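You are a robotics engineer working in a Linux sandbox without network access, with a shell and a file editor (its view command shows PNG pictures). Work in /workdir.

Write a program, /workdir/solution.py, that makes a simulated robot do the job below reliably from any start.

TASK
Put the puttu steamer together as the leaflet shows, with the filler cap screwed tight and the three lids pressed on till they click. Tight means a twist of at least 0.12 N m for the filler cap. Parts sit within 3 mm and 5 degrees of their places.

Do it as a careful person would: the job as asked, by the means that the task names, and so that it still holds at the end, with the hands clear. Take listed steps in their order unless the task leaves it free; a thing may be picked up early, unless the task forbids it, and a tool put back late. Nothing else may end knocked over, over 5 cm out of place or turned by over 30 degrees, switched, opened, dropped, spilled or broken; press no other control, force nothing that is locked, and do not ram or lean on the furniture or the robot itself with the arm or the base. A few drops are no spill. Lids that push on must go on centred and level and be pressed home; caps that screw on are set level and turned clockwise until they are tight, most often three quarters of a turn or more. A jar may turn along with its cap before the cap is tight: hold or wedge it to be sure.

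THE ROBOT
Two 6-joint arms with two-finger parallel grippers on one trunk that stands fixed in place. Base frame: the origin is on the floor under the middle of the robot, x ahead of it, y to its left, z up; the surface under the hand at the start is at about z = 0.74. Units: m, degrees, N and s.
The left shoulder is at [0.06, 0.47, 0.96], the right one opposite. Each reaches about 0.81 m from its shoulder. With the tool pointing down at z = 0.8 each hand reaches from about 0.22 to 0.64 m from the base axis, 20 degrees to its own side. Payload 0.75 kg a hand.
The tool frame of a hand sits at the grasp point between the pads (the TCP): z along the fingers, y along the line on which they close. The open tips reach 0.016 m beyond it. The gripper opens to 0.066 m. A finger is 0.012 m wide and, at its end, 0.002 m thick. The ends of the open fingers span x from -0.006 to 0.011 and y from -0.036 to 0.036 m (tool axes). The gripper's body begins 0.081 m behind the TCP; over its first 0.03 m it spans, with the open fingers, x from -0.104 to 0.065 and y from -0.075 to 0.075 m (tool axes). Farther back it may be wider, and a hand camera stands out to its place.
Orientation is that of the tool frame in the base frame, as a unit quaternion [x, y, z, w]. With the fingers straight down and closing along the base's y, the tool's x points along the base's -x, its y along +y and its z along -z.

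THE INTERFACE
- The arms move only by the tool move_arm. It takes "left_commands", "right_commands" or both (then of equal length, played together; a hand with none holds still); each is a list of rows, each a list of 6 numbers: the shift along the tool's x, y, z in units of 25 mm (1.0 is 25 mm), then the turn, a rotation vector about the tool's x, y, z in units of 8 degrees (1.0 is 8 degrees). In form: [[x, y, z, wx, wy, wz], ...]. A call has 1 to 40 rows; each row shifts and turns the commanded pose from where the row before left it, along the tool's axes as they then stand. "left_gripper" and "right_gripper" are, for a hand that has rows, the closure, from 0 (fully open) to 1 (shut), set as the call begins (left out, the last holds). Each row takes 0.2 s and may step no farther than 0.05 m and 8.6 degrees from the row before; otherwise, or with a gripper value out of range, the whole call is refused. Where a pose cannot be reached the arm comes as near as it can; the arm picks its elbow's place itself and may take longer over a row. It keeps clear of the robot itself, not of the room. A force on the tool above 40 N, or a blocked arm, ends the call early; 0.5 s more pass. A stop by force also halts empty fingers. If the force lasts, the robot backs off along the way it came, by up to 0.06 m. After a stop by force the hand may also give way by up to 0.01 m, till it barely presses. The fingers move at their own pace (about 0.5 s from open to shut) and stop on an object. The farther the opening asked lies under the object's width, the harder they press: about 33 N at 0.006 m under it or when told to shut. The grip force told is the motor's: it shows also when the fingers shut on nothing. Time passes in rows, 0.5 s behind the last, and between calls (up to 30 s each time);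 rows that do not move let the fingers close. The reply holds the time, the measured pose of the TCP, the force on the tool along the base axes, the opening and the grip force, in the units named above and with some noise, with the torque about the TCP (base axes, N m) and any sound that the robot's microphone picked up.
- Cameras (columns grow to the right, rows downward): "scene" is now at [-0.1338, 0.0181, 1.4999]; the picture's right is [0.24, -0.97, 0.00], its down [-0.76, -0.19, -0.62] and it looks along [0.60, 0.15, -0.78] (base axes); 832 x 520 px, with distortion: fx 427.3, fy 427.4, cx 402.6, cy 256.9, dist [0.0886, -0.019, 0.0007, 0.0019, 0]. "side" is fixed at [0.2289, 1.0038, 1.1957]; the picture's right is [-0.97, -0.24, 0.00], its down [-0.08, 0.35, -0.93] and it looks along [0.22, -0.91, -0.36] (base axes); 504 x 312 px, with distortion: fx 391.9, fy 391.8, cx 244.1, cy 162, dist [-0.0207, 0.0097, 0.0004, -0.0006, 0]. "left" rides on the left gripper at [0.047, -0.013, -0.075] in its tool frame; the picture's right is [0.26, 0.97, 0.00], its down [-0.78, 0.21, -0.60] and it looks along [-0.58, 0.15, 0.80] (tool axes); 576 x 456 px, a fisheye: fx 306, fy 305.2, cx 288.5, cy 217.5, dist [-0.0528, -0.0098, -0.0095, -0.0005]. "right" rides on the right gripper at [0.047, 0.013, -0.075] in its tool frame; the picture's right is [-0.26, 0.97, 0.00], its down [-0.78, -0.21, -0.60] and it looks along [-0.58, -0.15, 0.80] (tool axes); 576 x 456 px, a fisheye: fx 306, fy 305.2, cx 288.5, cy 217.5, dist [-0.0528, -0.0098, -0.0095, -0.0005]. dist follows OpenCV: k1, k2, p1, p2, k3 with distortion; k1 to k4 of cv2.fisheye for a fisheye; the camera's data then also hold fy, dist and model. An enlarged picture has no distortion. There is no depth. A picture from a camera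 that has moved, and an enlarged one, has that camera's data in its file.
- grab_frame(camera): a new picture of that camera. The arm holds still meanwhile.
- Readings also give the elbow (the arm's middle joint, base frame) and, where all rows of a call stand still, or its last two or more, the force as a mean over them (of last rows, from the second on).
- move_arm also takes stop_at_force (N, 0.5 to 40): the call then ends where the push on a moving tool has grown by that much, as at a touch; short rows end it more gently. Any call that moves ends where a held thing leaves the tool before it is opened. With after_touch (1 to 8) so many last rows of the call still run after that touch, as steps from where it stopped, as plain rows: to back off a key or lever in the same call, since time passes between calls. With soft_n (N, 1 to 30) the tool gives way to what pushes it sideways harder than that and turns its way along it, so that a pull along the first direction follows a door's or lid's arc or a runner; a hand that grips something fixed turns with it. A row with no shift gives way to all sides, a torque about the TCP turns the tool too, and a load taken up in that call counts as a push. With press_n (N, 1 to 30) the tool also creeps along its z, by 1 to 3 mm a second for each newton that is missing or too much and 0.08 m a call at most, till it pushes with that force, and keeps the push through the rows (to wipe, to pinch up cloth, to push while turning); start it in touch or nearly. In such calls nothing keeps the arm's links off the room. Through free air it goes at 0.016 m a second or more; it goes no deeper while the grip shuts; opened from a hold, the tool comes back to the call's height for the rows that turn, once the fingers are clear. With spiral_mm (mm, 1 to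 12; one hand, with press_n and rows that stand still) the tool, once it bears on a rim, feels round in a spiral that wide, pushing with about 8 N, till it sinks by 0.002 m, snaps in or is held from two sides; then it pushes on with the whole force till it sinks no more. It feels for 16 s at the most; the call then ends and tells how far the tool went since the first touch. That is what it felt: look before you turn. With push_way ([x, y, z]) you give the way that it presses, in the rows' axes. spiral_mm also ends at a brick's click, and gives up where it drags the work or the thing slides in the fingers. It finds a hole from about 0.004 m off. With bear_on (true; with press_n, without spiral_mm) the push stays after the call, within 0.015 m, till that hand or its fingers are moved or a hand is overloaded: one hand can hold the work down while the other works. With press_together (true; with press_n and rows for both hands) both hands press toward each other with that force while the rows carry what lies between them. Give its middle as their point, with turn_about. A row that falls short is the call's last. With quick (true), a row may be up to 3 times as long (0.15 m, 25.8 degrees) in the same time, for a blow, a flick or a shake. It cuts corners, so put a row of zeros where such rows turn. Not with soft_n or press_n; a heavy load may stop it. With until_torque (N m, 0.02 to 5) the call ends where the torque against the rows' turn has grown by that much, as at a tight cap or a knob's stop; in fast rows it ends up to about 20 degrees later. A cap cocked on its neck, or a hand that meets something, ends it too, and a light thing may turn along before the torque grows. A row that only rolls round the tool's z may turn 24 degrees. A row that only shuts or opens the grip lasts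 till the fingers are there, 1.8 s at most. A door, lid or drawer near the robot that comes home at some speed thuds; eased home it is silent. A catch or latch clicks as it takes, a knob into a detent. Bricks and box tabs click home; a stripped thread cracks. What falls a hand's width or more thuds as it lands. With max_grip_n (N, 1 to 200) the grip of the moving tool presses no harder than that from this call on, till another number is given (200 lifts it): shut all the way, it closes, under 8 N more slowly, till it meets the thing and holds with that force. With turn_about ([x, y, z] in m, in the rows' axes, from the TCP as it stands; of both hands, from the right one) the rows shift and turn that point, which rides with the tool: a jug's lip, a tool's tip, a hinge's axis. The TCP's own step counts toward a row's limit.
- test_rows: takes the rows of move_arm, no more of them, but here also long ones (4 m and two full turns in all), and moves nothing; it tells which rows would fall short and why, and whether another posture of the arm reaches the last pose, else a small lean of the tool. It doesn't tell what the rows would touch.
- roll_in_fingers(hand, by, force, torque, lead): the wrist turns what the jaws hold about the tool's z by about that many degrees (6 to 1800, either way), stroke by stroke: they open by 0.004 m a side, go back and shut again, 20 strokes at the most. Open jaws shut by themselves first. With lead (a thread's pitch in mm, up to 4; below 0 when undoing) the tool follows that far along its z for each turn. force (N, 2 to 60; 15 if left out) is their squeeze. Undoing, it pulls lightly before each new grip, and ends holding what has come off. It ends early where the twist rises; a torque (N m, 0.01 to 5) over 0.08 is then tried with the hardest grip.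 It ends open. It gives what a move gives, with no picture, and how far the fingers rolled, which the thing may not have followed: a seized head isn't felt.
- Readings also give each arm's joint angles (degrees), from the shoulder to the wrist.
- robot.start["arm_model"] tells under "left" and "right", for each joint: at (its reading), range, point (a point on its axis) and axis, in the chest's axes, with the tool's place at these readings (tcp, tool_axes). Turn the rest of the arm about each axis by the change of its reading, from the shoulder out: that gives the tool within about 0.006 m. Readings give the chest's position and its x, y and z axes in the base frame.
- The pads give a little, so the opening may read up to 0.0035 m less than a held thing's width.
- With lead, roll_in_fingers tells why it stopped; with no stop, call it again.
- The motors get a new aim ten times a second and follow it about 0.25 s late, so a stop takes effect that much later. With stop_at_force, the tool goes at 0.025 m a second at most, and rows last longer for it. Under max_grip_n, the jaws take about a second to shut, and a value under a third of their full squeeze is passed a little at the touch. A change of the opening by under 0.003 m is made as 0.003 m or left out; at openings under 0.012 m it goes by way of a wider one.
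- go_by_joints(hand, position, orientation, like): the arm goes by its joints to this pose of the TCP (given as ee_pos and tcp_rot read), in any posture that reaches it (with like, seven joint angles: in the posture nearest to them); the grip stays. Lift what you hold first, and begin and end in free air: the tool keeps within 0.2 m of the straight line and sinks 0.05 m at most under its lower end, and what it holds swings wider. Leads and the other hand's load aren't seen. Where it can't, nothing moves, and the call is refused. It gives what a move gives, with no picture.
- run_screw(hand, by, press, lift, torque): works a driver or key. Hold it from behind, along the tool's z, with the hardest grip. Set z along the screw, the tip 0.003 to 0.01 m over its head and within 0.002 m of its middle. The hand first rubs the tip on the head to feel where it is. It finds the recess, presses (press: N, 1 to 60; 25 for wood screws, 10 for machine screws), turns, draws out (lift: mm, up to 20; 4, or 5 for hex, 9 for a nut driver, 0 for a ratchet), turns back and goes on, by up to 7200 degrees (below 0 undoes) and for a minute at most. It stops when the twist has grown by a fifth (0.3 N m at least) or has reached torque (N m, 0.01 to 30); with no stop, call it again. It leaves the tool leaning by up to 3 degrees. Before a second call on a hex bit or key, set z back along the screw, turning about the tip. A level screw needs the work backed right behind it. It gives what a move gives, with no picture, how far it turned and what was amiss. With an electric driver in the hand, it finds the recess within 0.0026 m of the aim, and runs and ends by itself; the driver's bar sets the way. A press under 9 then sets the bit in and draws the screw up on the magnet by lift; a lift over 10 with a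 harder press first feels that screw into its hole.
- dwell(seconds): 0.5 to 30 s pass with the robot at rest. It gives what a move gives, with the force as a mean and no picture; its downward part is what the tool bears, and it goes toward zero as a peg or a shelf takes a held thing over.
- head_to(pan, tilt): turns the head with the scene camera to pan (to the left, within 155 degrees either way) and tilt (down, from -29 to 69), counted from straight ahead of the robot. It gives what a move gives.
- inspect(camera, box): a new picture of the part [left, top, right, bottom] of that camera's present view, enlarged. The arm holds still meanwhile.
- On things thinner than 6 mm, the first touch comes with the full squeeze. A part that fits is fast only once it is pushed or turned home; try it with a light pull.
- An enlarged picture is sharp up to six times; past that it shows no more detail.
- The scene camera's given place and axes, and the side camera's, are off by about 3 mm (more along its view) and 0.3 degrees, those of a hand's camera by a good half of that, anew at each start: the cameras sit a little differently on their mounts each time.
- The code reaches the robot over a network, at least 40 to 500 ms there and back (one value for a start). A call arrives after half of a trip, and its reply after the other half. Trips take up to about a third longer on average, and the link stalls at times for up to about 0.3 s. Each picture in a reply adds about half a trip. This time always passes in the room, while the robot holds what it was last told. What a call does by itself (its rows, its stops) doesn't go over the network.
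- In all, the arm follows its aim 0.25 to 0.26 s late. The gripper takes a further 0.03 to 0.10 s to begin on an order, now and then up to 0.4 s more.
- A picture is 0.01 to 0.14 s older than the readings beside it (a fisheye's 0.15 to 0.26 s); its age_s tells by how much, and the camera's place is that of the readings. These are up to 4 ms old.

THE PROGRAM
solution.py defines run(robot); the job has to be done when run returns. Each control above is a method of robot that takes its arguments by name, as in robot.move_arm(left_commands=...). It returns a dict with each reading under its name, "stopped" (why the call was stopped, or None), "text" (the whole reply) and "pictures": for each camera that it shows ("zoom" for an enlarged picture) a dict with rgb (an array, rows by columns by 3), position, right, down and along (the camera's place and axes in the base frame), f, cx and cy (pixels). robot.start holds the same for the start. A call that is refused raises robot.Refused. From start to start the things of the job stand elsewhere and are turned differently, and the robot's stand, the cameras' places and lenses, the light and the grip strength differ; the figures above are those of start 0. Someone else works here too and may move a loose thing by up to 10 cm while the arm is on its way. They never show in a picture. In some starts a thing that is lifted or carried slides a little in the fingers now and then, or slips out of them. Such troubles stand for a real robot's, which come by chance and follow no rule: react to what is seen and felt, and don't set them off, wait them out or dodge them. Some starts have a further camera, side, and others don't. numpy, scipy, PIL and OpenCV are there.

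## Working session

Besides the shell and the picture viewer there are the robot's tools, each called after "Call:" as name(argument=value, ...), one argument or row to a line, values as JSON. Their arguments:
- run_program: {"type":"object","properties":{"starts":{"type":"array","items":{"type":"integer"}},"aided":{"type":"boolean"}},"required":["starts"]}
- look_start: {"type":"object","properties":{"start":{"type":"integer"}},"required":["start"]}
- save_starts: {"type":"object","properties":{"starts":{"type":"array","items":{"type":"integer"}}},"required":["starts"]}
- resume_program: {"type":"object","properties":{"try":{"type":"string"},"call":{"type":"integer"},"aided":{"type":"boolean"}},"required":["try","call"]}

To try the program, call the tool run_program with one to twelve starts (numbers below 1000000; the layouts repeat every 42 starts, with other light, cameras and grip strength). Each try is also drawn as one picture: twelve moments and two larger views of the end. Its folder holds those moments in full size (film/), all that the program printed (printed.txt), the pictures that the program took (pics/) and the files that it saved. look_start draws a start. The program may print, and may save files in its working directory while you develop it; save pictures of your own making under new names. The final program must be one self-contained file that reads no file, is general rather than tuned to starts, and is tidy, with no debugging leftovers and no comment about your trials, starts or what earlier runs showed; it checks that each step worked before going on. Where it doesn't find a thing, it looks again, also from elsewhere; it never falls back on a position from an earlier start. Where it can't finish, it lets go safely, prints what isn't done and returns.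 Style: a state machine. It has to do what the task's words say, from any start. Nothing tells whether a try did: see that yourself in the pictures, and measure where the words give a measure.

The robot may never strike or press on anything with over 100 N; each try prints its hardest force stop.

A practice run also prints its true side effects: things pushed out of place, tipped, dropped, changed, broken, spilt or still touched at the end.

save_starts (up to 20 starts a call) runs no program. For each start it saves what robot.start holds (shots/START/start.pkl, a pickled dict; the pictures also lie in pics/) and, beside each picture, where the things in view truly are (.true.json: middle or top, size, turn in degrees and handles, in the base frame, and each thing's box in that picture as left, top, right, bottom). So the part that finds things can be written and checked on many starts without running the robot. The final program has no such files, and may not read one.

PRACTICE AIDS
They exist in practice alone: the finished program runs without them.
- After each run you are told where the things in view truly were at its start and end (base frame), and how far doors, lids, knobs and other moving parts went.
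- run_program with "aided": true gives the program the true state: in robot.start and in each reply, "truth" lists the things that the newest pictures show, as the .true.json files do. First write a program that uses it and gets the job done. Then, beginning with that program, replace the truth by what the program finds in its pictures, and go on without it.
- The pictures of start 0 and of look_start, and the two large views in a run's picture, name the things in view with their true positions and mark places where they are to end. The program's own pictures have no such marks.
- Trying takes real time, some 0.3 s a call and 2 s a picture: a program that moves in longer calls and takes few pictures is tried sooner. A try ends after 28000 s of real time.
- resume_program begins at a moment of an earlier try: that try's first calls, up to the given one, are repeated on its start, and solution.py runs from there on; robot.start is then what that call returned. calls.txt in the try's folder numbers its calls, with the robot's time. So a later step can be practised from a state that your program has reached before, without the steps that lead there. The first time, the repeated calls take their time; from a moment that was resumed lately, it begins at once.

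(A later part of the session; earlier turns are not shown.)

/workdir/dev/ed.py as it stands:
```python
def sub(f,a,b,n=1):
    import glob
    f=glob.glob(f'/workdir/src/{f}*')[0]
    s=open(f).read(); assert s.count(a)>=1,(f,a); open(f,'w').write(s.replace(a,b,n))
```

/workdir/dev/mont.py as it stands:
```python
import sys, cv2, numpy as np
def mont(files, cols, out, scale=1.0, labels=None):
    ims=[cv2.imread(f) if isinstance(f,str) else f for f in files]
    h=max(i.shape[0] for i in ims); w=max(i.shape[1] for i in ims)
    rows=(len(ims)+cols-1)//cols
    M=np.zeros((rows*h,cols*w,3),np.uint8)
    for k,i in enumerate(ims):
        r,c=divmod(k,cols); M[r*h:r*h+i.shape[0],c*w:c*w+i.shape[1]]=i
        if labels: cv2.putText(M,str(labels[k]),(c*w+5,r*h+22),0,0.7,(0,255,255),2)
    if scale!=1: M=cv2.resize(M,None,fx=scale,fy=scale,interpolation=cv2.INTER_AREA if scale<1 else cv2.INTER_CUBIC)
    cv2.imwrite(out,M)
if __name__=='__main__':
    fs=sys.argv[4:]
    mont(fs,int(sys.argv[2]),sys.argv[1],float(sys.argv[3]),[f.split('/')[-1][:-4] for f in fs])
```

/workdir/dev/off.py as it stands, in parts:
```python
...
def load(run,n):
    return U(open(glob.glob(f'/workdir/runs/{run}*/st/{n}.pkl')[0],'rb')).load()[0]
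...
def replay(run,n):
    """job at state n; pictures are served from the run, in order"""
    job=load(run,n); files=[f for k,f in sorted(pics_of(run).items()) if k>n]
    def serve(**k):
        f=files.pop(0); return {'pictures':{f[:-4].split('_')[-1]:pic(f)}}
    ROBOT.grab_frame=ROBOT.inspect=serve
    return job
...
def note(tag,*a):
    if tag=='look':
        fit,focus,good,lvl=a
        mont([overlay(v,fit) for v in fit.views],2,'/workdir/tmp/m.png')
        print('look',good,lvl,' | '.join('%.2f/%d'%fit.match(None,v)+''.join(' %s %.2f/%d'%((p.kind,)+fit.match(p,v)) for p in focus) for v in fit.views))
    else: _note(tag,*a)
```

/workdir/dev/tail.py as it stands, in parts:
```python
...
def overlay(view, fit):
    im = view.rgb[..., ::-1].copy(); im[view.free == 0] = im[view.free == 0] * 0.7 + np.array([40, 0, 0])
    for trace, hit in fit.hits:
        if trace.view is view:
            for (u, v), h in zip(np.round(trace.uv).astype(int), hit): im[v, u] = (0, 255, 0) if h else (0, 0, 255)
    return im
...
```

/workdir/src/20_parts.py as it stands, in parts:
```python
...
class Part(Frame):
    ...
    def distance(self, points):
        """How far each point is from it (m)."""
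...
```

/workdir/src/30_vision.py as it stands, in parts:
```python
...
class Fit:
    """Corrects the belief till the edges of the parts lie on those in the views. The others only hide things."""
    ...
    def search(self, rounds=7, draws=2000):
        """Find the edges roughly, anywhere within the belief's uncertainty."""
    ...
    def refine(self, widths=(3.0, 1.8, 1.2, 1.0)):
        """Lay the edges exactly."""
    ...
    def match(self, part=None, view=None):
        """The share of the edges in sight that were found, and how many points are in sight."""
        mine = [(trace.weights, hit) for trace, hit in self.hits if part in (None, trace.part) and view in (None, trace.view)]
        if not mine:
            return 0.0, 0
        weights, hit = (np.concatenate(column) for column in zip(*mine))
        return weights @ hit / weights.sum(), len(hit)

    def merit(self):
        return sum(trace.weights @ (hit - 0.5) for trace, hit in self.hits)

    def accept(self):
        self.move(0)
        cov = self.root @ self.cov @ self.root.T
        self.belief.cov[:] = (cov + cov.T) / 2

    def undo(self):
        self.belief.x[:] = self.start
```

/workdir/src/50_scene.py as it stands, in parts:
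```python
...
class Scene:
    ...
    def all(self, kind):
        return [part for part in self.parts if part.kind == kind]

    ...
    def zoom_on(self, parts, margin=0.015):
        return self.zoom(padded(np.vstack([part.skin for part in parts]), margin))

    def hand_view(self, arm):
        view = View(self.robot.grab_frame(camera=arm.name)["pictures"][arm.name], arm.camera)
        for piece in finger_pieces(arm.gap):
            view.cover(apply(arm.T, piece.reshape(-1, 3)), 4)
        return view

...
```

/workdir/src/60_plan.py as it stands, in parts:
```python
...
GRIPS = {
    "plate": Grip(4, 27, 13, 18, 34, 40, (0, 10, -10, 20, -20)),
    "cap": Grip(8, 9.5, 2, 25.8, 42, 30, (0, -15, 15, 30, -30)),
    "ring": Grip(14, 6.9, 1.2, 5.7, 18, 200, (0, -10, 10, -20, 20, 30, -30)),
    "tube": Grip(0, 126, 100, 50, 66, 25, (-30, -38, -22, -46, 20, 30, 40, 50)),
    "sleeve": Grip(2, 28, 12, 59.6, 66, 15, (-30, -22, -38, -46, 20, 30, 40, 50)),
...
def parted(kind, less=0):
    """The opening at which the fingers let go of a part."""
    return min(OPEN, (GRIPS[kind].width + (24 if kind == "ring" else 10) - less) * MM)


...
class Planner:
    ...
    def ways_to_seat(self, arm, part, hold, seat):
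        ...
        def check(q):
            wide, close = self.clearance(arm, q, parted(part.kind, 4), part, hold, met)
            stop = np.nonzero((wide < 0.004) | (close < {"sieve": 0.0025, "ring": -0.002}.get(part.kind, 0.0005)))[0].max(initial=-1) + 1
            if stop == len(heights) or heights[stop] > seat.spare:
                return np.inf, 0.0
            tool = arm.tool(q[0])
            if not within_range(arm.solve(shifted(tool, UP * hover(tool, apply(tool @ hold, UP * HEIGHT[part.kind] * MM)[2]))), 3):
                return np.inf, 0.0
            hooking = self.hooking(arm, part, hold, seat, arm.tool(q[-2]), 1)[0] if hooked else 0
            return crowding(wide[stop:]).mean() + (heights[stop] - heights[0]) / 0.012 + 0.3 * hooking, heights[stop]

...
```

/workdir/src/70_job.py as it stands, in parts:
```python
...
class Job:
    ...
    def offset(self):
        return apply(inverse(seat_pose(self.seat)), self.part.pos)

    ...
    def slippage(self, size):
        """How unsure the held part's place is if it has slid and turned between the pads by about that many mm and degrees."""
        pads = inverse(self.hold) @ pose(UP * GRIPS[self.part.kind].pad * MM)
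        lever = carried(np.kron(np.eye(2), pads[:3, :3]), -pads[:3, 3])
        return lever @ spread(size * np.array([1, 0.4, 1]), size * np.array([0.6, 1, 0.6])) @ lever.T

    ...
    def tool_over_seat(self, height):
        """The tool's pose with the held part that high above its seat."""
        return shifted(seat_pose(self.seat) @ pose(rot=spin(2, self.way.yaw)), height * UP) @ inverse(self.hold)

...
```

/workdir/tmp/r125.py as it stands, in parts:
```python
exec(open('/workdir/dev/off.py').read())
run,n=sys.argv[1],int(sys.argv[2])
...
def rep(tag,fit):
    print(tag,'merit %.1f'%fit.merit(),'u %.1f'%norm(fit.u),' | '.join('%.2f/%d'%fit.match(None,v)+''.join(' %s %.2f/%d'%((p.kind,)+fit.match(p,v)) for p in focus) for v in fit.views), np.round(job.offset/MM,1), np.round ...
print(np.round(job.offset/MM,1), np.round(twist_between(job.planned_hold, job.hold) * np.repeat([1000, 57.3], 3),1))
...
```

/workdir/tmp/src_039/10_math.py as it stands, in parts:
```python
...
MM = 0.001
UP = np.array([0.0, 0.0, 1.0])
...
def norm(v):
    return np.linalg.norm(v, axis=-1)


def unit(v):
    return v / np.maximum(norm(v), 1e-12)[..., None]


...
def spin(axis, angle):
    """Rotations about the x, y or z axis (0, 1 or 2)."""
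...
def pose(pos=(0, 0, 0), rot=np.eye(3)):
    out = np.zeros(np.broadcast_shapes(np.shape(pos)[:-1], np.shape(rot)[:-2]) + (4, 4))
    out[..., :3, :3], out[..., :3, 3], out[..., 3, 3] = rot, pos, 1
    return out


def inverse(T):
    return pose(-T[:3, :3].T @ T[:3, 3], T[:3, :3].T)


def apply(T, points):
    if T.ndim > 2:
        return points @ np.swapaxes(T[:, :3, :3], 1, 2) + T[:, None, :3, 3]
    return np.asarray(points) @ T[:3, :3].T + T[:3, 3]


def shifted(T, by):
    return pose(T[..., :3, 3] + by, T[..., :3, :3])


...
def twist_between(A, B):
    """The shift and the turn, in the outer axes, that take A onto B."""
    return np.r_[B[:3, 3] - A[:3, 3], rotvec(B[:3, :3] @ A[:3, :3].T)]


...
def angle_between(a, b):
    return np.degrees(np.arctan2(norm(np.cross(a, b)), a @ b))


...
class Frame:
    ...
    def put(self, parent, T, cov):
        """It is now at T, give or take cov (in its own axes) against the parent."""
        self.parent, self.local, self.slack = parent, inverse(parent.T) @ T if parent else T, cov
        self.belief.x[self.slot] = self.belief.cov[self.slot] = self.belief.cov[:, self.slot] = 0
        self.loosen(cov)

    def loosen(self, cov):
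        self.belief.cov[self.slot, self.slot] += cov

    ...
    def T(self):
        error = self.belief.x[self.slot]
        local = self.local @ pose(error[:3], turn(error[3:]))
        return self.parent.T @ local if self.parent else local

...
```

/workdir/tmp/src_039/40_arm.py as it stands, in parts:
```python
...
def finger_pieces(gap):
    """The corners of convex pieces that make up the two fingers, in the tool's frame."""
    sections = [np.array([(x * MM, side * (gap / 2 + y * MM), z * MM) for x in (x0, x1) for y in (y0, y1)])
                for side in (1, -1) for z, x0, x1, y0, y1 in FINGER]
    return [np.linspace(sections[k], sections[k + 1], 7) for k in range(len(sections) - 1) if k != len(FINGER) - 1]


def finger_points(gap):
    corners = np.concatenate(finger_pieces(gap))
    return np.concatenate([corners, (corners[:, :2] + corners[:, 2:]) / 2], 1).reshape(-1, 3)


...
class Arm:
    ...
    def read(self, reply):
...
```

View /workdir/tmp/m2.png

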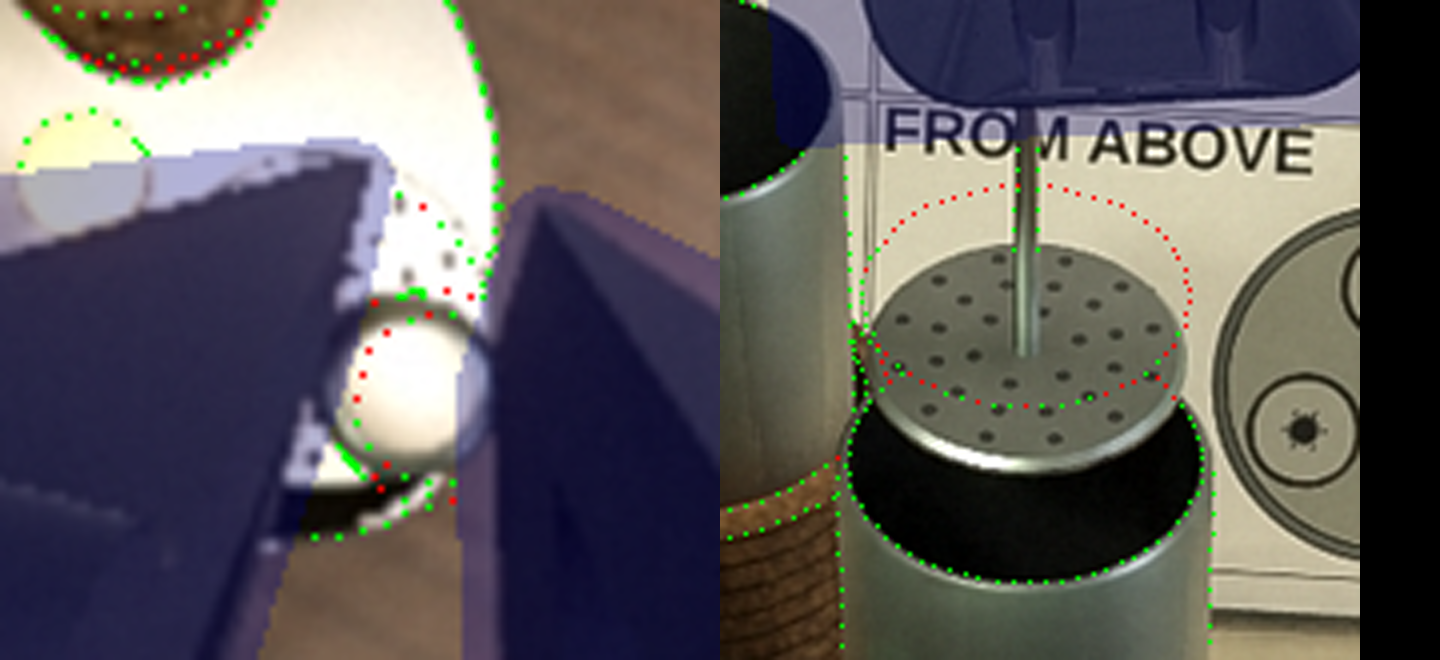

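```bash
cd /workdir; cat > tmp/r125b.py <<'E'
exec(open('/workdir/dev/off.py').read())
run,n=sys.argv[1],int(sys.argv[2])
job=replay(run,n); sc=job.scene; part=job.part; arm=job.arm
print('slack', np.sqrt(np.diag(part.slack))*np.repeat([1000,57.3],3))
part.loosen(job.slippage(1.5))
focus=[part,job.seat.holder]
views=[sc.hand_view(arm),sc.zoom_on(focus)]
def rep(tag,fit):
    print(tag,'merit %.1f'%fit.merit(),'u %.1f'%norm(fit.u),' | '.join('%.2f/%d'%fit.match(None,v)+''.join(' %s %.2f/%d'%((p.kind,)+fit.match(p,v)) for p in focus) for v in fit.views), np.round(job.offset/MM,1), np.round(twist_between(job.planned_hold, job.hold) * np.repeat([1000, 57.3], 3),1))
f=Fit(views,[p for p in sc.parts if p is not part],[part]).search(8,2000).refine(); rep('without',f); f.accept()
T0_=part.T; pads = arm.T @ pose(UP * GRIPS[part.kind].pad * MM)
best=None
for sunk in (0,4,8,12):
  for along in (-4,0,4):
    for turned in (0,2,-2):
        part.put(arm, shifted(pads @ pose(rot=spin(1, np.radians(turned))) @ inverse(pads) @ T0_, -sunk * MM * UP+along*MM*unit(arm.T[:3,0]*(1,1,0))), job.slippage(1.5))
        f=Fit(views,[part],[p for p in sc.parts if p is not part]).search(6,800).refine(); rep(f'{sunk} {along} {turned}',f)
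        if best is None or f.merit()>best: best=f.merit(); ims=[overlay(v,f) for v in views]
        f.undo()
z=lambda im,x0,y0,w,h,s: cv2.resize(im[y0:y0+h,x0:x0+w],None,fx=s,fy=s,interpolation=cv2.INTER_CUBIC)
mont([z(ims[0],210,120,120,110,6),z(ims[1],340,170,160,165,4)],2,'/workdir/tmp/m2.png')
E
python3 tmp/r125b.py 041_start125 386 | sed 's/tube 0.00\/0//g'
```

```text
slack [3.29 2.17 1.5  0.99 1.44 0.9 ]
without merit 750.1 u 2.1 0.89/493 sieve 0.00/0  | 0.96/1222 sieve 0.00/0 tube 0.93/170 [ -0.3  -0.8 163. ] [ 0.  0.  0. -0. -0. -0.]
0 -4 0 merit 43.9 u 2.8 0.57/52 sieve 0.57/52  | 0.88/78 sieve 0.88/78  [ -7.7  -0.8 160.3] [-7.6 -1.3 -1.4  0.5 -2.5  0.3]
0 -4 2 merit 48.0 u 4.0 0.44/57 sieve 0.44/57  | 0.99/81 sieve 0.99/81  [ -9.4  -1.3 160.5] [-9.  -1.2 -2.4  0.5 -0.   0.3]
0 -4 -2 merit 37.7 u 2.2 0.54/47 sieve 0.54/47  | 0.84/79 sieve 0.84/79  [ -8.5  -1.  161. ] [-7.9 -1.2 -2.4  0.5 -3.1  0.3]
0 0 0 merit 32.9 u 2.9 0.46/45 sieve 0.46/45  | 0.83/78 sieve 0.83/78  [ -7.8  -0.9 160.4] [-7.6 -1.3 -1.5  0.4 -2.8  0.2]
0 0 2 merit 39.9 u 3.9 0.51/46 sieve 0.51/46  | 0.88/78 sieve 0.88/78  [ -6.2  -0.7 159. ] [-7.  -1.2  0.4  0.4 -2.3  0. ]
0 0 -2 merit 35.9 u 2.4 0.49/44 sieve 0.49/44  | 0.85/78 sieve 0.85/78  [ -8.1  -1.  160.7] [-7.7 -1.2 -1.9  0.2 -3.   0. ]
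0 4 0 merit 28.9 u 3.9 0.44/40 sieve 0.44/40  | 0.81/78 sieve 0.81/78  [ -6.   -0.7 158.9] [-6.8 -1.1  0.6  0.4 -3.5  0.2]
0 4 2 merit -11.0 u 1.4 0.39/61 sieve 0.39/61  | 0.47/70 sieve 0.47/70  [  6.5   0.6 163.7] [ 6.4 -0.2  2.9  0.1  2.4  0.1]
0 4 -2 merit 31.8 u 3.2 0.53/42 sieve 0.53/42  | 0.79/78 sieve 0.79/78  [ -6.5  -0.8 159.3] [-7.  -1.1 -0.   0.4 -3.7  0.1]
4 -4 0 merit 37.8 u 2.0 0.49/53 sieve 0.49/53  | 0.86/79 sieve 0.86/79  [ -5.9  -0.6 158.6] [-6.9 -1.2  1.   0.5 -1.7  0.4]
4 -4 2 merit 54.3 u 4.1 0.60/50 sieve 0.60/50  | 0.96/80 sieve 0.96/80  [ -1.4  -0.3 153.4] [-5.5 -0.7  7.6  0.3  0.5  0.2]
4 -4 -2 merit 34.0 u 1.7 0.41/54 sieve 0.41/54  | 0.88/79 sieve 0.88/79  [ -6.3  -0.7 159. ] [-7.1 -1.2  0.5  0.6 -2.   0.3]
4 0 0 merit 38.0 u 1.9 0.47/48 sieve 0.47/48  | 0.88/79 sieve 0.88/79  [ -4.   -0.3 157. ] [-6.  -1.2  3.4  0.5 -1.7  0.3]
4 0 2 merit 43.6 u 2.9 0.58/52 sieve 0.58/52  | 0.87/80 sieve 0.87/80  [ -2.8  -0.2 155.9] [-5.5 -1.1  4.8  0.5 -1.1  0.3]
4 0 -2 merit 41.4 u 0.9 0.48/45 sieve 0.48/45  | 0.91/78 sieve 0.91/78  [ -6.   -0.7 158.7] [-7.  -1.2  0.9  0.4 -2.3  0.2]
4 4 0 merit 44.3 u 3.1 0.56/41 sieve 0.56/41  | 0.89/79 sieve 0.89/79  [ -2.5  -0.2 155.6] [-5.4 -1.   5.3  0.3 -1.6  0.2]
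4 4 2 merit 49.3 u 3.6 0.65/43 sieve 0.65/43  | 0.89/79 sieve 0.89/79  [ -2.2  -0.2 155.4] [-5.2 -1.   5.7  0.4 -1.4  0.1]
4 4 -2 merit 41.4 u 2.0 0.43/40 sieve 0.43/40  | 0.93/78 sieve 0.93/78  [ -4.9  -0.6 157.7] [-6.5 -1.   2.3  0.3 -2.9  0.1]
8 -4 0 merit 64.3 u 3.3 0.80/50 sieve 0.80/50  | 0.94/79 sieve 0.94/79  [  0.5  -0.1 151.6] [-4.7 -0.6 10.2  0.3  0.7  0.1]
8 -4 2 merit 63.8 u 3.6 0.75/48 sieve 0.75/48  | 0.97/79 sieve 0.97/79  [  1.1  -0.  151.2] [-4.5 -0.6 10.8  0.3  1.   0.1]
8 -4 -2 merit 48.5 u 3.2 0.73/50 sieve 0.73/50  | 0.83/80 sieve 0.83/80  [ -0.1  -0.1 152.1] [-5.1 -0.6  9.5  0.3  0.4  0.1]
8 0 0 merit 63.3 u 2.4 0.76/50 sieve 0.76/50  | 0.96/79 sieve 0.96/79  [  0.6  -0.  151.5] [-4.7 -0.6 10.4  0.3  0.7  0.1]
8 0 2 merit 66.3 u 2.6 0.77/47 sieve 0.77/47  | 0.99/79 sieve 0.99/79  [  1.   -0.  151.2] [-4.5 -0.6 10.8  0.2  1.   0.2]
8 0 -2 merit 37.5 u 2.2 0.57/52 sieve 0.57/52  | 0.82/80 sieve 0.82/80  [ -0.7  -0.2 152.4] [-5.4 -0.6  9.   0.2  0.   0.1]
8 4 0 merit 48.0 u 2.0 0.64/42 sieve 0.64/42  | 0.89/80 sieve 0.89/80  [ -1.5  -0.2 154.7] [-5.1 -0.8  6.7  0.2 -1.1  0.1]
8 4 2 merit 32.1 u 3.2 0.61/49 sieve 0.61/49  | 0.74/79 sieve 0.74/79  [  1.1   0.  151.2] [-4.5 -0.6 10.9  0.2  0.2  0. ]
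8 4 -2 merit 46.0 u 2.0 0.60/43 sieve 0.60/43  | 0.89/80 sieve 0.89/80  [ -1.9  -0.2 155. ] [-5.2 -0.9  6.3  0.2 -1.3  0.1]
12 -4 0 merit 63.6 u 2.4 0.75/46 sieve 0.75/46  | 0.97/80 sieve 0.97/80  [  1.5   0.  150.7] [-4.4 -0.5 11.5  0.2  1.2  0.1]
12 -4 2 merit 57.4 u 1.5 0.60/41 sieve 0.60/41  | 1.00/80 sieve 1.00/80  [  1.6   0.  150.7] [-4.3 -0.5 11.6  0.2  1.9  0.1]
12 -4 -2 merit 63.6 u 2.9 0.75/46 sieve 0.75/46  | 0.97/80 sieve 0.97/80  [  1.4   0.  150.7] [-4.5 -0.5 11.5  0.2  1.1  0.1]
12 0 0 merit 65.2 u 1.0 0.79/44 sieve 0.79/44  | 0.97/80 sieve 0.97/80  [  1.6   0.  150.6] [-4.4 -0.5 11.8  0.2  1.2  0.1]
12 0 2 merit 63.6 u 0.7 0.73/44 sieve 0.73/44  | 0.99/80 sieve 0.99/80  [  1.9   0.  150.4] [-4.3 -0.5 12.1  0.2  1.3  0.1]
12 0 -2 merit 64.9 u 2.2 0.77/46 sieve 0.77/46  | 0.97/80 sieve 0.97/80  [  1.4   0.  150.7] [-4.5 -0.5 11.6  0.2  1.1  0.1]
12 4 0 merit 66.9 u 3.1 0.81/45 sieve 0.81/45  | 0.97/80 sieve 0.97/80  [  1.5   0.  150.6] [-4.4 -0.5 11.8  0.1  1.1  0.1]
12 4 2 merit 69.2 u 2.8 0.83/44 sieve 0.83/44  | 0.99/80 sieve 0.99/80  [  1.8   0.  150.4] [-4.3 -0.5 12.1  0.2  1.2  0.1]
12 4 -2 merit 42.1 u 2.7 0.66/46 sieve 0.66/46  | 0.81/79 sieve 0.81/79  [  1.2  -0.  150.7] [-4.7 -0.5 11.6  0.1  0.2  0.1]
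```

View /workdir/tmp/m2.png

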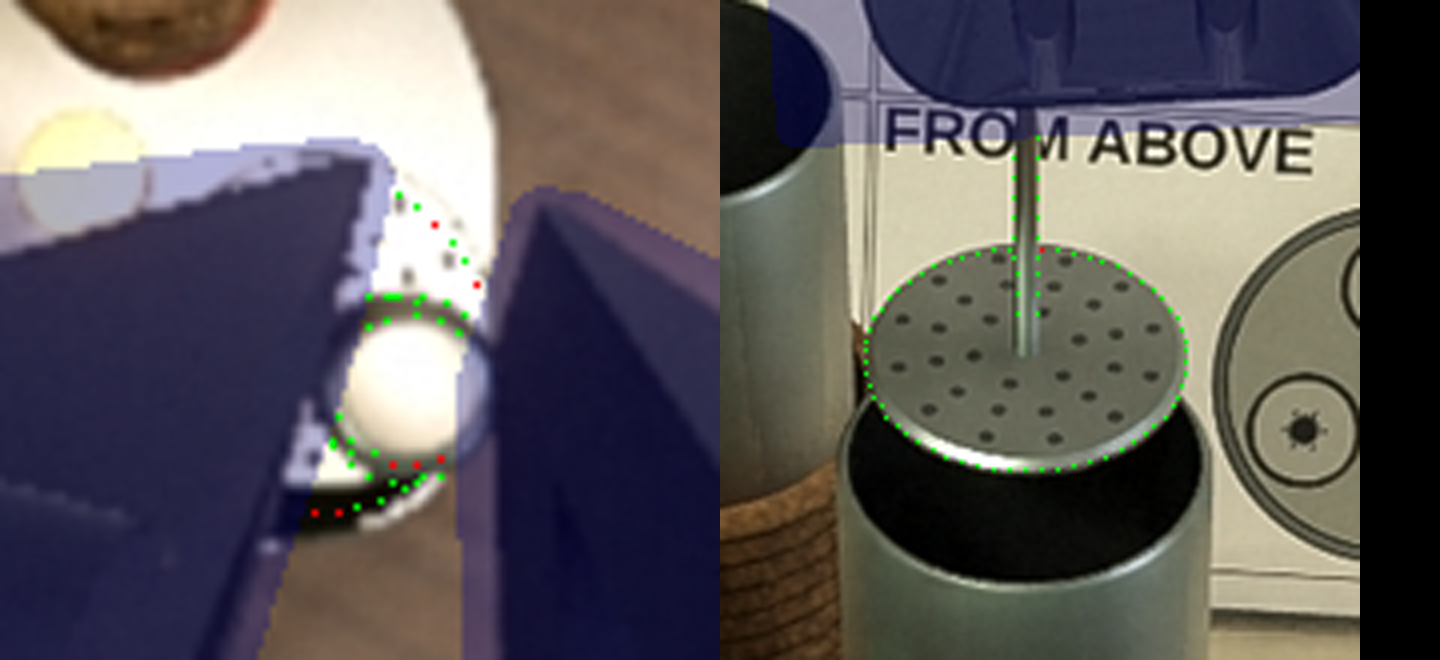

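```bash
cd /workdir; cat > tmp/st.py <<'E'
import glob,re,numpy as np,collections
M=collections.defaultdict(list); S=collections.defaultdict(list); TW=collections.defaultdict(list); END=collections.defaultdict(list)
for f in sorted(glob.glob('/workdir/runs/03[56]*/log.txt')+glob.glob('/workdir/runs/041_start12*/log.txt')):
    L=open(f).read().split('\n'); st=None; kind=None
    for i,l in enumerate(L):
        m=re.search(r"state (\w+) \[\('(\w+)'",l)
        if m: st,kind=m.groups(); first=True; continue
        if st=='align' and ' look ' in l: last=l
        if st=='align' and ' seen ' in l:
            ms=re.findall(kind+r' (\d\.\d+)/(\d+)',last.split('low:')[0])
            if not ms: continue
            tot=sum(int(b) for a,b in ms); mm=sum(float(a)*int(b) for a,b in ms)/max(tot,1)
            M[kind].append(mm)
            s=re.findall(r'\[([^\]]*)\]',l); tw=np.array([float(x) for x in s[1].split()])
            TW[kind].append(np.linalg.norm(tw[:3]))
            if np.linalg.norm(tw[:3])>4 or mm<0.8: print(f.split('/')[-2],l.split()[0],kind,round(mm,2),ms,tw)
        if st=='lower' and ' lower ' in l and 'state' not in l:
            t=l.split(); h=float(t[3]); o=[float(x) for x in re.findall(r'\[([^\]]*)\]',l)[0].split()]
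            if h>0: S[kind].append(o[2]-h)
            if kind=='sieve' and 0<h<50: END[kind].append((round(h),round(o[2]-h,1)))
for k in M: print(k,len(M[k]),'match pct',np.round(np.percentile(M[k],[0,2,5,10,25,50]),2),'tw',np.round(np.percentile(TW[k],[50,75,90,95,100]),1))
for k in S: print(k,len(S[k]),'short',np.round(np.percentile(S[k],[0,5,50,90,95,99,100]),1))
print(collections.Counter(a for a,b in END['sieve']))
E
python3 tmp/st.py
```

```text
035_start84 170 ring 0.77 [('0.87', '156'), ('0.47', '52')] [ 1.46  0.44 -0.76  0.2   0.33  0.24]
035_start85 429 sieve 0.91 [('0.85', '53'), ('0.94', '123')] [-3.18  0.14  5.04 -0.04 -0.53 -0.02]
035_start89 233 tube 0.95 [('1.00', '87'), ('0.93', '158')] [-5.14 -0.48 -1.27  0.29 -2.77  0.62]
035_start89 585 lid 0.74 [('0.75', '116'), ('0.73', '161')] [ 0.13 -0.49 -0.57  0.48  0.58  0.14]
035_start92 328 tube 0.85 [('0.99', '90'), ('0.79', '192')] [-15.19  -2.68  13.14   0.92  -2.01   0.75]
035_start93 323 sleeve 0.93 [('0.94', '219'), ('0.91', '186')] [-14.68   0.43  16.7   -0.53  -0.17  -0.33]
035_start98 189 tube 0.94 [('0.93', '105'), ('0.95', '143')] [ 1.24  2.12 -3.39 -0.66 -0.92 -0.71]
035_start99 67 cap 0.73 [('0.88', '62'), ('0.52', '42')] [ 0.45  0.35 -0.16 -0.07  0.51  0.01]
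035_start99 392 sieve 0.93 [('0.83', '54'), ('0.98', '117')] [ 2.4  -0.51  3.16  0.28  1.85  0.14]
036_start103 75 cap 0.75 [('0.93', '63'), ('0.26', '24')] [-0.03  0.24 -0.24 -0.26  0.93  0.01]
036_start103 293 sleeve 0.8 [('0.89', '173'), ('0.48', '50')] [ 0.7  -0.04 -0.87 -0.04  0.02 -0.02]
036_start105 60 plate 0.63 [('0.31', '313'), ('0.84', '495')] [-3.53 -0.59  0.65 -0.59 -0.5   0.44]
036_start105 273 ring 0.93 [('0.91', '171'), ('0.94', '213')] [ 3.75  0.08 -1.64  2.96  2.6  -0.03]
036_start106 402 sieve 0.96 [('0.92', '55'), ('0.98', '117')] [ 5.33  2.06  6.26 -0.87  3.95 -0.47]
036_start106 527 lid 0.79 [('0.72', '104'), ('0.84', '156')] [ 0.39  0.14 -1.06  0.1   3.45  0.04]
036_start107 260 tube 0.79 [('1.00', '80'), ('0.36', '39')] [ 0.68 -0.42 -0.9   0.23  0.2   0.21]
036_start107 302 tube 0.97 [('1.00', '80'), ('0.95', '182')] [-2.18 -1.31  4.97  0.63  0.76  0.37]
036_start109 50 plate 0.91 [('0.97', '593'), ('0.86', '636')] [ 1.65 -0.21  7.   -0.04  0.13  2.25]
036_start109 273 tube 0.88 [('0.97', '87'), ('0.84', '190')] [-7.23  3.57 16.59 -1.41 -0.57 -0.75]
036_start109 276 tube 0.97 [('1.00', '90'), ('0.96', '209')] [-0.91 -3.4   4.27  1.32  0.58  0.83]
036_start109 446 lid 0.83 [('0.86', '122'), ('0.80', '165')] [-2.96  0.74  5.85  0.29  0.86  0.17]
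036_start109 472 lid 0.79 [('0.90', '114'), ('0.71', '155')] [ 0.3  -0.09 -0.18  0.38  0.4   0.14]
036_start92 429 lid 0.85 [('0.84', '109'), ('0.87', '92')] [-1.87  0.5   4.24 -0.51 -0.13 -0.17]
036_start93 244 tube 0.93 [('0.91', '79'), ('0.94', '226')] [-0.66  0.81  4.48 -0.2   1.49 -0.14]
036_start93 487 lid 0.77 [('0.71', '173'), ('0.85', '132')] [-0.23 -0.18 -0.57 -0.25  0.05  0.27]
041_start121 94 cap 0.7 [('0.92', '66'), ('0.20', '29')] [ 0.66  0.13 -0.9   0.2   1.53 -0.01]
041_start121 472 sieve 0.94 [('0.90', '58'), ('0.96', '122')] [-2.66  2.03  2.78 -0.74 -0.44 -0.39]
041_start121 532 lid 0.78 [('0.65', '124'), ('0.90', '145')] [ 0.32  0.69 -1.29 -0.32  0.53 -0.08]
041_start123 426 sleeve 0.77 [('0.90', '172'), ('0.34', '51')] [ 0.47  0.03 -0.73 -0.2   0.38 -0.09]
041_start125 388 sieve 0.78 [('0.67', '43'), ('0.84', '78')] [-7.17 -1.16  0.14  0.32 -2.48  0.02]
plate 30 match pct [0.63 0.78 0.88 0.88 0.9  0.91] tw [0.5 0.9 3.2 3.5 7.2]
cap 60 match pct [0.7  0.74 0.81 0.88 0.9  0.92] tw [0.7 1.  1.4 1.7 2.1]
ring 92 match pct [0.77 0.87 0.87 0.88 0.89 0.9 ] tw [1.6 2.  2.3 2.7 4.1]
tube 154 match pct [0.79 0.88 0.92 0.92 0.95 0.96] tw [ 1.5  2.1  3.1  3.8 20.3]
sleeve 128 match pct [0.77 0.81 0.84 0.85 0.88 0.91] tw [ 0.9  1.2  1.9  2.2 22.2]
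sieve 82 match pct [0.78 0.86 0.89 0.9  0.92 0.94] tw [1.4 2.  3.3 4.  8.5]
lid 97 match pct [0.74 0.78 0.81 0.82 0.85 0.89] tw [1.  1.4 1.7 2.2 6.6]
sleeve 180 short [-3.7 -2.  -0.1  1.2  1.7  2.7  3.4]
sieve 245 short [-5.9 -2.7 -0.3  0.8  1.3  3.5  7.2]
Counter({24: 53, 18: 28})
```

```bash
cd /workdir; cat > tmp/w.py <<'E'
exec(open('/workdir/dev/off.py').read())
import re
job=load('041_start124',428); arm=job.arm; tube=job.seat.holder
print('offset',job.offset/MM,'gap',arm.gap,'lean',angle_between(arm.T[:3,2],-UP), 'tcp in tube',apply(inverse(tube.T),arm.pos)/MM)
for g in (10,14,16.8,18,20.8,22,24):
    pts=apply(arm.T,finger_points(g*MM)); print(g, round(tube.distance(pts).min()/MM,2))
j2=load('041_start124',431); print('gap at check',j2.arm.gap)
# all sieve releases: model clearance and the gap at the following check
for f in sorted(glob.glob('/workdir/runs/036*/log.txt')+glob.glob('/workdir/runs/041_start12*/log.txt')):
    run=f.split('/')[-2]; out=[]
    for l in open(f):
        if "state release [('sieve'" in l:
            try: job=load(run,int(l.split()[0]))
            except Exception as e: continue
            if not job.mounting: continue
            arm=job.arm; tube=job.seat.holder
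            out.append('z%.0f l%.0f c%.1f'%(job.offset[2]/MM,angle_between(arm.T[:3,2],-UP),tube.distance(apply(arm.T,finger_points(20.8*MM))).min()/MM))
    print(run,out)
E
python3 tmp/w.py
```

```text
offset [ 0.23 -0.18 16.34] gap 0.0098 lean 30.00303282108351 tcp in tube [ -1.93   2.48 152.35]
10 2.78
14 1.52
16.8 1.02
18 1.01
20.8 1.0
22 1.02
24 0.87
gap at check 0.0199
036_start100 ['z17 l30 c1.8', 'z17 l30 c1.4', 'z17 l30 c1.5']
036_start101 ['z22 l38 c2.5', 'z24 l30 c2.7', 'z18 l30 c1.6']
036_start102 ['z23 l38 c5.0', 'z24 l30 c5.9', 'z25 l30 c5.8']
036_start103 ['z22 l29 c1.8', 'z25 l30 c4.7', 'z17 l30 c1.2']
036_start105 ['z24 l38 c3.7', 'z25 l38 c6.7', 'z18 l30 c0.9']
036_start106 ['z22 l26 c6.0', 'z25 l30 c5.6', 'z24 l30 c4.7']
036_start107 ['z15 l29 c1.2', 'z24 l30 c4.3', 'z19 l30 c2.9']
036_start108 ['z23 l37 c2.6', 'z24 l30 c4.3', 'z24 l30 c5.6']
036_start109 ['z16 l30 c1.8', 'z23 l30 c3.4', 'z24 l30 c4.0']
036_start117 ['z24 l46 c2.7', 'z24 l38 c3.1', 'z24 l30 c3.7']
036_start92 ['z24 l37 c4.1', 'z24 l30 c4.2', 'z23 l31 c6.0']
036_start93 ['z15 l30 c-0.1', 'z18 l30 c1.7', 'z24 l30 c3.4']
041_start120 ['z24 l46 c3.2', 'z22 l38 c0.9', 'z24 l30 c3.9']
041_start121 ['z18 l29 c1.6', 'z19 l28 c2.6', 'z24 l30 c6.6']
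041_start122 ['z14 l29 c1.6', 'z24 l30 c5.0', 'z18 l30 c2.8']
041_start123 ['z21 l37 c1.8', 'z24 l29 c5.1', 'z24 l30 c5.6']
041_start124 ['z24 l30 c5.5', 'z16 l30 c1.0']
041_start125 ['z18 l30 c1.2', 'z45 l33 c20.9']
```

```bash
cd /workdir; cat > tmp/pot.py <<'E'
exec(open('/workdir/dev/off.py').read())
run=sys.argv[1]; last=None
for l in open(glob.glob(f'/workdir/runs/{run}*/log.txt')[0]):
    if ' TROUBLE ' in l: print(l.strip()[:150])
    if "state " in l:
        n=int(l.split()[0])
        try: job=load(run,n)
        except Exception: continue
        p=job.scene.all('pot')
        if p:
            pos=p[0].pos; b=job.scene.board.pos
            if last is None or norm(pos-last)>0.0025: print(l.strip()[:60], np.round(pos/MM,1), np.round(b/MM,1)); last=pos
E
python3 tmp/pot.py 041_start123; grep -i "pot\|side\|board" runs/041_start123/*.txt | grep -v "^runs/041_start123/log" | head; ls runs/041_start123
```

```text
38   49.1 state choose [('plate', 0)] None cpu 10 wall 90 [552.2 127.5 748.8] [  0.    0.  748.8]
52   76.6 state release [('plate', 0)] left cpu 12 wall 146 [534.6 156.  747.3] [ -0.    0.  747.2]
142  244.2 TROUBLE the ring doesn't sit in its place
142  244.2 state choose [('ring', 0)] left cpu 28 wall 509 [532.9 167.6 746.9] [ -0.   -0.  746.7]
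163  297.8 state choose [('ring', 1)] left cpu 32 wall 587 [532.2 172.6 747.6] [ -0.   -0.  747.2]
186  342.7 state choose [('ring', 2)] left cpu 37 wall 679 [531.6 176.9 747.2] [ -0.   -0.  747.2]
210  392.0 TROUBLE the ring doesn't sit in its place
210  392.0 state tamp [('ring', 2)] left cpu 44 wall 797 [535.5 177.9 747.1] [ -0.   -0.  747.1]
221  412.6 TROUBLE the ring doesn't sit in its place
347  668.9 state choose [('sleeve', 0)] left cpu 73 wall 127 [538.1 179.7 747.6] [ -0.   -0.  747.2]
435  868.2 TROUBLE the sleeve doesn't go down
453  905.2 state choose [('sieve', 0)] left cpu 104 wall 177 [540.5 180.5 747.9] [ -0.   -0.  747.8]
calls.txt
film
film.png
log.txt
ov
pics
printed.txt
solution.py
st
```

```bash
cd /workdir; cat > tmp/pot2.py <<'E'
exec(open('/workdir/dev/off.py').read())
for f in sorted(glob.glob('/workdir/runs/03[56]*/log.txt')+glob.glob('/workdir/runs/041_start12*/log.txt')):
    run=f.split('/')[-2]; pts={}
    for l in open(f):
        m=re.search(r"state choose \[\('(\w+)', (\d)",l)
        if m and m.group(2)=='0' and m.group(1) not in pts or 'state finish' in l:
            try: job=load(run,int(l.split()[0]))
            except Exception: continue
            p=job.scene.all('pot')
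            if p: pts[m.group(1) if m else 'end']=p[0].pos[:2]/MM
    p0=pts['plate']; inward=unit(job.scene.left.shoulder[:2]/MM-p0)
    print(run,'far %.0f'%norm(job.scene.left.shoulder[:2]/MM-p0),' '.join('%s %.0f/%.0f'%(k[:4],norm(v-p0),(v-p0)@inward) for k,v in pts.items() if k!='plate'))
E
sed -i '1a import re' tmp/pot2.py; python3 tmp/pot2.py; sed -n '/state choose \[(.ring., 0)/,/state choose \[(.ring., 1)/p' runs/041_start123/log.txt | grep -v "followed\|pose ring" | cut -c1-170 | head -60
```

```text
035_start84 far 514 cap 0/-0 ring 2/2 tube 2/2 slee 3/3 siev 4/3 lid 4/3 end 4/4
035_start85 far 524 cap 1/1 ring 5/5 tube 6/6 slee 7/7 siev 7/7 lid 7/7 end 8/8
035_start89 far 562 cap 0/0 ring 2/-2 tube 2/2 slee 3/2 siev 3/2 lid 3/2 end 4/3
035_start91 far 526 cap 1/1 ring 3/3 tube 8/8 slee 10/9 siev 10/9 lid 10/9 end 12/11
035_start92 far 541 cap 1/1 ring 3/3 tube 3/2 end 6/6
035_start93 far 524 cap 0/-0 ring 1/1 tube 8/5 slee 9/6 end 9/7
035_start94 far 593 cap 26/26 ring 27/27 tube 26/26 slee 26/26 siev 27/27 lid 27/27 end 28/28
035_start95 far 517 cap 0/-0 ring 1/1 tube 4/3 slee 5/4 siev 5/4 lid 5/4 end 6/4
035_start96 far 523 cap 0/-0 ring 1/0 tube 2/2 slee 3/3 siev 4/4 lid 4/4 end 5/5
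035_start97 far 518 cap 1/-1 ring 2/-2 tube 2/1 slee 3/2 siev 3/2 lid 3/2 end 3/2
035_start98 far 517 cap 1/-1 ring 1/-1 tube 2/-1 slee 1/-1 siev 1/-1 lid 1/-1 end 1/-1
035_start99 far 523 cap 0/0 ring 5/5 tube 6/5 slee 7/5 siev 7/5 lid 7/5 end 8/6
036_start100 far 524 cap 0/0 ring 4/4 tube 6/5 slee 7/7 siev 7/7 lid 7/7 end 10/9
036_start101 far 555 cap 0/0 ring 7/7 tube 13/12 slee 13/12 siev 12/10 lid 11/10 end 12/10
036_start102 far 544 cap 0/0 ring 0/-0 tube 1/0 slee 2/1 siev 3/1 lid 3/1 end 4/1
036_start103 far 515 cap 1/-1 ring 2/-2 tube 3/3 slee 4/4 siev 5/4 lid 5/5 end 6/6
036_start105 far 596 cap 30/30 ring 30/30 tube 30/30 slee 32/32 siev 33/33 lid 34/33 end 34/34
036_start106 far 516 cap 1/-1 ring 1/0 tube 5/-5 slee 5/-5 siev 5/-4 lid 4/-4 end 4/-3
036_start107 far 524 cap 0/0 ring 2/2 tube 4/3 slee 5/4 siev 5/5 lid 5/5 end 6/6
036_start108 far 522 cap 1/-1 ring 3/-3 tube 5/-5 slee 5/-5 siev 5/-5 lid 4/-4 end 4/-3
036_start109 far 517 cap 0/0 ring 9/9 tube 15/15 slee 17/15 siev 17/15 lid 17/15 end 18/16
036_start117 far 622 cap 45/45 ring 47/46 tube 44/44 slee 45/45 siev 44/44 lid 45/45 end 45/45
036_start92 far 541 cap 1/1 ring 4/4 tube 4/2 slee 5/3 siev 5/3 lid 5/4 end 5/5
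036_start93 far 524 cap 0/-0 ring 2/1 tube 3/2 slee 3/2 siev 3/2 lid 3/2 end 4/3
041_start120 far 585 cap 18/18 ring 19/19 tube 18/18 slee 16/16 siev 16/16 lid 16/16 end 16/16
041_start121 far 525 cap 0/-0 ring 1/-1 tube 1/-1 slee 2/-0 siev 3/-0 lid 3/0 end 4/1
041_start122 far 497 cap 0/0 ring 3/3 tube 2/2 slee 2/2 siev 2/2 lid 2/2 end 2/2
041_start123 far 600 cap 32/30 ring 34/30 tube 54/42 slee 54/41 siev 54/40 lid 55/40 end 55/41
041_start124 far 526 cap 1/1 ring 2/2 tube 4/3 slee 7/6 siev 9/8 end 10/9
041_start125 far 477 cap 1/-1 ring 2/-2 tube 5/5 slee 4/4 siev 5/4 end 5/4
 121  203.9 state choose [('ring', 0)] left cpu 20 wall 429
 121  203.9 plans [(3.7, 'left', array([0.4 , 0.43, 0.75]), 20)]
 121  203.9 state approach [('ring', 0)] left cpu 21 wall 431
 124  210.6 look True 0 0.92/300 ring 0.93/128 u 2.2 low:
 124  210.6 state grasp [('ring', 0)] left cpu 21 wall 441
 126  215.3 settle [-0.51  0.35 -1.9 ] [ 0.03  0.34 -0.08] [ 0.07  1.08 -0.32] [-0.02  0.32 -0.1 ]
 127  216.4 grasp ring 0.0049 [-0.05 -0.42  0.28  0.3   0.18  0.18]
 128  218.8 state carry [('ring', 0)] left cpu 21 wall 450
 128  218.8 way 1.2768 [-34.55  58.23  42.24   8.58  64.47 139.57] 0.0204
 130  226.8 state align [('ring', 0)] left cpu 22 wall 460
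 132  226.8 look True 0 0.95/529 ring 0.92/124 plate 0.98/194 | 0.97/894 ring 0.00/0 plate 0.95/497 u 3.8 low:
 132  226.8 seen [ 2.7  -1.16 46.43] 0.7364 [ 1.25 -0.04  0.01 -0.1   0.62  0.13]
 133  230.5 state hook [('ring', 0)] left cpu 23 wall 469
 134  232.7 hook [-0.32  5.1   2.38] [-0.91  0.39 -0.63  0.19  0.35  0.08] [-4.1  0.8 -1.2]
 135  234.6 hook [ 0.49 -0.36  2.11] [ 0.6   0.74  0.08  0.13  0.05 -0.13] [ 1.4 -1.4 -1.6]
 136  237.9 hook [-0.59 -1.12 -3.79] [-0.18 -0.19  1.06 -0.05  0.19  0.18] [-2.3  1.8 -2.1]
 136  237.9 state release [('ring', 0)] left cpu 23 wall 483
 140  244.2 state check [('ring', 0)] left cpu 23 wall 499
 142  244.2 look False 0 0.53/918 plate 0.33/483 | 0.60/1084 plate 0.14/504 u 4.2 low:pot 0.10/59,plate 0.24/987,cap 0.20/130
 142  244.2 look True 1 0.90/868 plate 0.90/439 | 0.95/1087 plate 0.90/502 u 5.4 low:
 142  244.2 look True 0 0.92/995 ring 0.87/172 plate 0.96/395 | 0.94/1098 ring 0.00/0 plate 0.90/509 u 1.4 low:
 142  244.2 CHECK ring [ 2.03  0.69 12.2 ] 26.9735
 142  244.2 TROUBLE the ring doesn't sit in its place
 142  244.2 state choose [('ring', 0)] left cpu 28 wall 509
 142  244.2 plans [(6.2, 'left', array([0.59, 0.18, 0.85]), 10)]
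 142  244.2 state approach [('ring', 0)] left cpu 28 wall 509
 145  257.0 look True 0 0.92/966 ring 0.86/153 u 3.2 low:
 145  257.0 state grasp [('ring', 0)] left cpu 29 wall 524
 147  261.4 grasp ring 0.0049 [-0.73 -0.06  0.36 -0.08  0.18 -0.17]
 148  263.8 state carry [('ring', 0)] left cpu 29 wall 531
 148  263.8 way 3.3273 [-31.87  66.21  24.91   0.57  81.44 145.58] 0.0204
 151  279.7 state align [('ring', 0)] left cpu 29 wall 550
 153  279.7 look True 0 0.94/634 ring 0.90/161 plate 0.95/204 | 0.93/1006 ring 0.00/0 plate 0.93/610 u 4.7 low:
 153  279.7 seen [ 1.53  0.31 52.87] 1.3846 [ 1.43  0.15 -1.09  0.3   1.59  0.22]
 154  283.4 state hook [('ring', 0)] left cpu 30 wall 559
 155  285.8 hook [-1.76  5.71  4.33] [-1.82  1.13  1.36 -0.04  0.15 -0.17] [-6.5  2.4 -1.9]
 156  288.1 hook [ 1.38 -0.65  4.08] [ 1.51  0.5   2.08 -0.09 -0.15  0.15] [ 5.2 -1.3  1.5]
 157  291.5 hook [ 0.27 -1.35 -3.9 ] [ 0.44 -0.26  0.41 -0.17 -0.06  0.09] [13.2 -7.5  2.5]
 157  291.5 state release [('ring', 0)] left cpu 30 wall 571
 161  297.8 state check [('ring', 0)] left cpu 30 wall 582
 163  297.8 look True 0 0.91/888 plate 0.90/448 | 0.93/1221 plate 0.90/645 u 6.3 low:
 163  297.8 look True 0 0.91/1030 ring 0.94/136 plate 0.91/448 | 0.93/1343 ring 0.94/113 plate 0.90/646 u 1.8 low:
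 163  297.8 CHECK ring [ 0.51 -0.16 -0.61] 0.5365
 163  297.8 state choose [('ring', 1)] left cpu 32 wall 587
```

```bash
cd /workdir; cat dev/ed.py; cat > tmp/e.py <<'E'
exec(open('/workdir/dev/ed.py').read())
sub('60','''(GRIPS[kind].width + (24 if kind == "ring" else 10) - less) * MM)''','''(GRIPS[kind].width + {"ring": 24, "sieve": 7}.get(kind, 10) - less) * MM)''')
sub('60','''{"sieve": 0.0025, "ring": -0.002}''','''{"sieve": 0.0055, "ring": -0.002}''')
E
python3 tmp/e.py; cat > tmp/w2.py <<'E'
exec(open('/workdir/dev/off.py').read())
for f in sorted(glob.glob('/workdir/runs/036*/log.txt')+glob.glob('/workdir/runs/041_start12*/log.txt')):
    run=f.split('/')[-2]; out=[]
    for l in open(f):
        if "state carry [('sieve'" in l:
            job=load(run,int(l.split()[0]))
            if not job.mounting: continue
            arm=job.arm; tube=job.seat.holder
            ways=job.planner.ways_to_seat(arm,job.part,job.hold,job.seat)
            if not ways: out.append('NONE'); continue
            job.way=w=min(ways,key=lambda way: way.cost + ((way.q[0, 5] - arm.q[5]) / 2) ** 2)
            T=job.tool_over_seat(w.short-0.002)
            fine=np.concatenate([np.linspace(p[0],p[-1],40) for p in finger_pieces(17.8*MM)]).reshape(-1,3)
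            out.append('s%.0f l%.0f c%.1f cost%.1f'%(w.short/MM,angle_between(arm.T[:3,2],-UP),tube.distance(apply(T,fine)).min()/MM,w.cost))
    print(run,out)
E
python3 tmp/w2.py
```

```text
def sub(f,a,b,n=1):
    import glob
    f=glob.glob(f'/workdir/src/{f}*')[0]
    s=open(f).read(); assert s.count(a)>=1,(f,a); open(f,'w').write(s.replace(a,b,n))
036_start100 ['s24 l30 c4.9 cost2.3', 's24 l30 c4.6 cost2.3', 's24 l30 c4.5 cost2.2']
036_start101 ['s24 l38 c3.0 cost2.5', 's30 l30 c7.2 cost2.9', 's24 l30 c4.5 cost2.2']
036_start102 ['s24 l38 c3.2 cost2.5', 's24 l30 c3.6 cost2.6', 's24 l30 c4.1 cost2.2']
036_start103 ['s30 l30 c6.8 cost2.9', 's24 l30 c3.4 cost2.5', 's24 l30 c5.1 cost2.2']
036_start105 ['s24 l38 c2.6 cost2.3', 's24 l38 c3.0 cost2.4', 's24 l30 c4.9 cost2.2']
036_start106 ['s24 l30 c4.2 cost2.5', 's24 l30 c3.2 cost2.3', 's24 l30 c3.1 cost2.2']
036_start107 ['s24 l30 c3.8 cost2.3', 's24 l30 c3.4 cost2.4', 's24 l30 c5.2 cost2.1']
036_start108 ['s24 l38 c2.7 cost2.4', 's24 l30 c3.9 cost2.3', 's24 l29 c4.4 cost2.2']
036_start109 ['s24 l30 c5.0 cost2.4', 's24 l30 c3.3 cost2.6', 's24 l30 c3.5 cost2.2']
036_start117 ['s30 l46 c6.2 cost2.8', 's24 l38 c3.5 cost2.6', 's24 l30 c4.2 cost2.2']
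036_start92 ['s30 l38 c7.2 cost2.9', 's24 l30 c4.0 cost2.3', 's24 l30 c4.0 cost2.2']
036_start93 ['s24 l30 c4.2 cost2.2', 's24 l30 c4.2 cost2.3', 's24 l30 c3.4 cost2.1']
041_start120 ['s30 l46 c7.2 cost2.9', 's30 l38 c6.7 cost2.9', 's24 l30 c4.0 cost2.2']
041_start121 ['s24 l30 c4.5 cost2.3', 's24 l30 c4.2 cost2.4', 's24 l30 c3.6 cost2.2']
041_start122 ['s24 l30 c4.1 cost2.2', 's24 l30 c3.7 cost2.4', 's24 l30 c6.0 cost2.2']
041_start123 ['s24 l38 c2.7 cost2.9', 's24 l30 c3.1 cost2.5', 's24 l30 c3.8 cost2.3']
041_start124 ['s24 l30 c4.1 cost2.5', 's24 l30 c4.3 cost2.5']
041_start125 ['s24 l30 c3.9 cost2.5', 's24 l30 c4.0 cost2.6']
```

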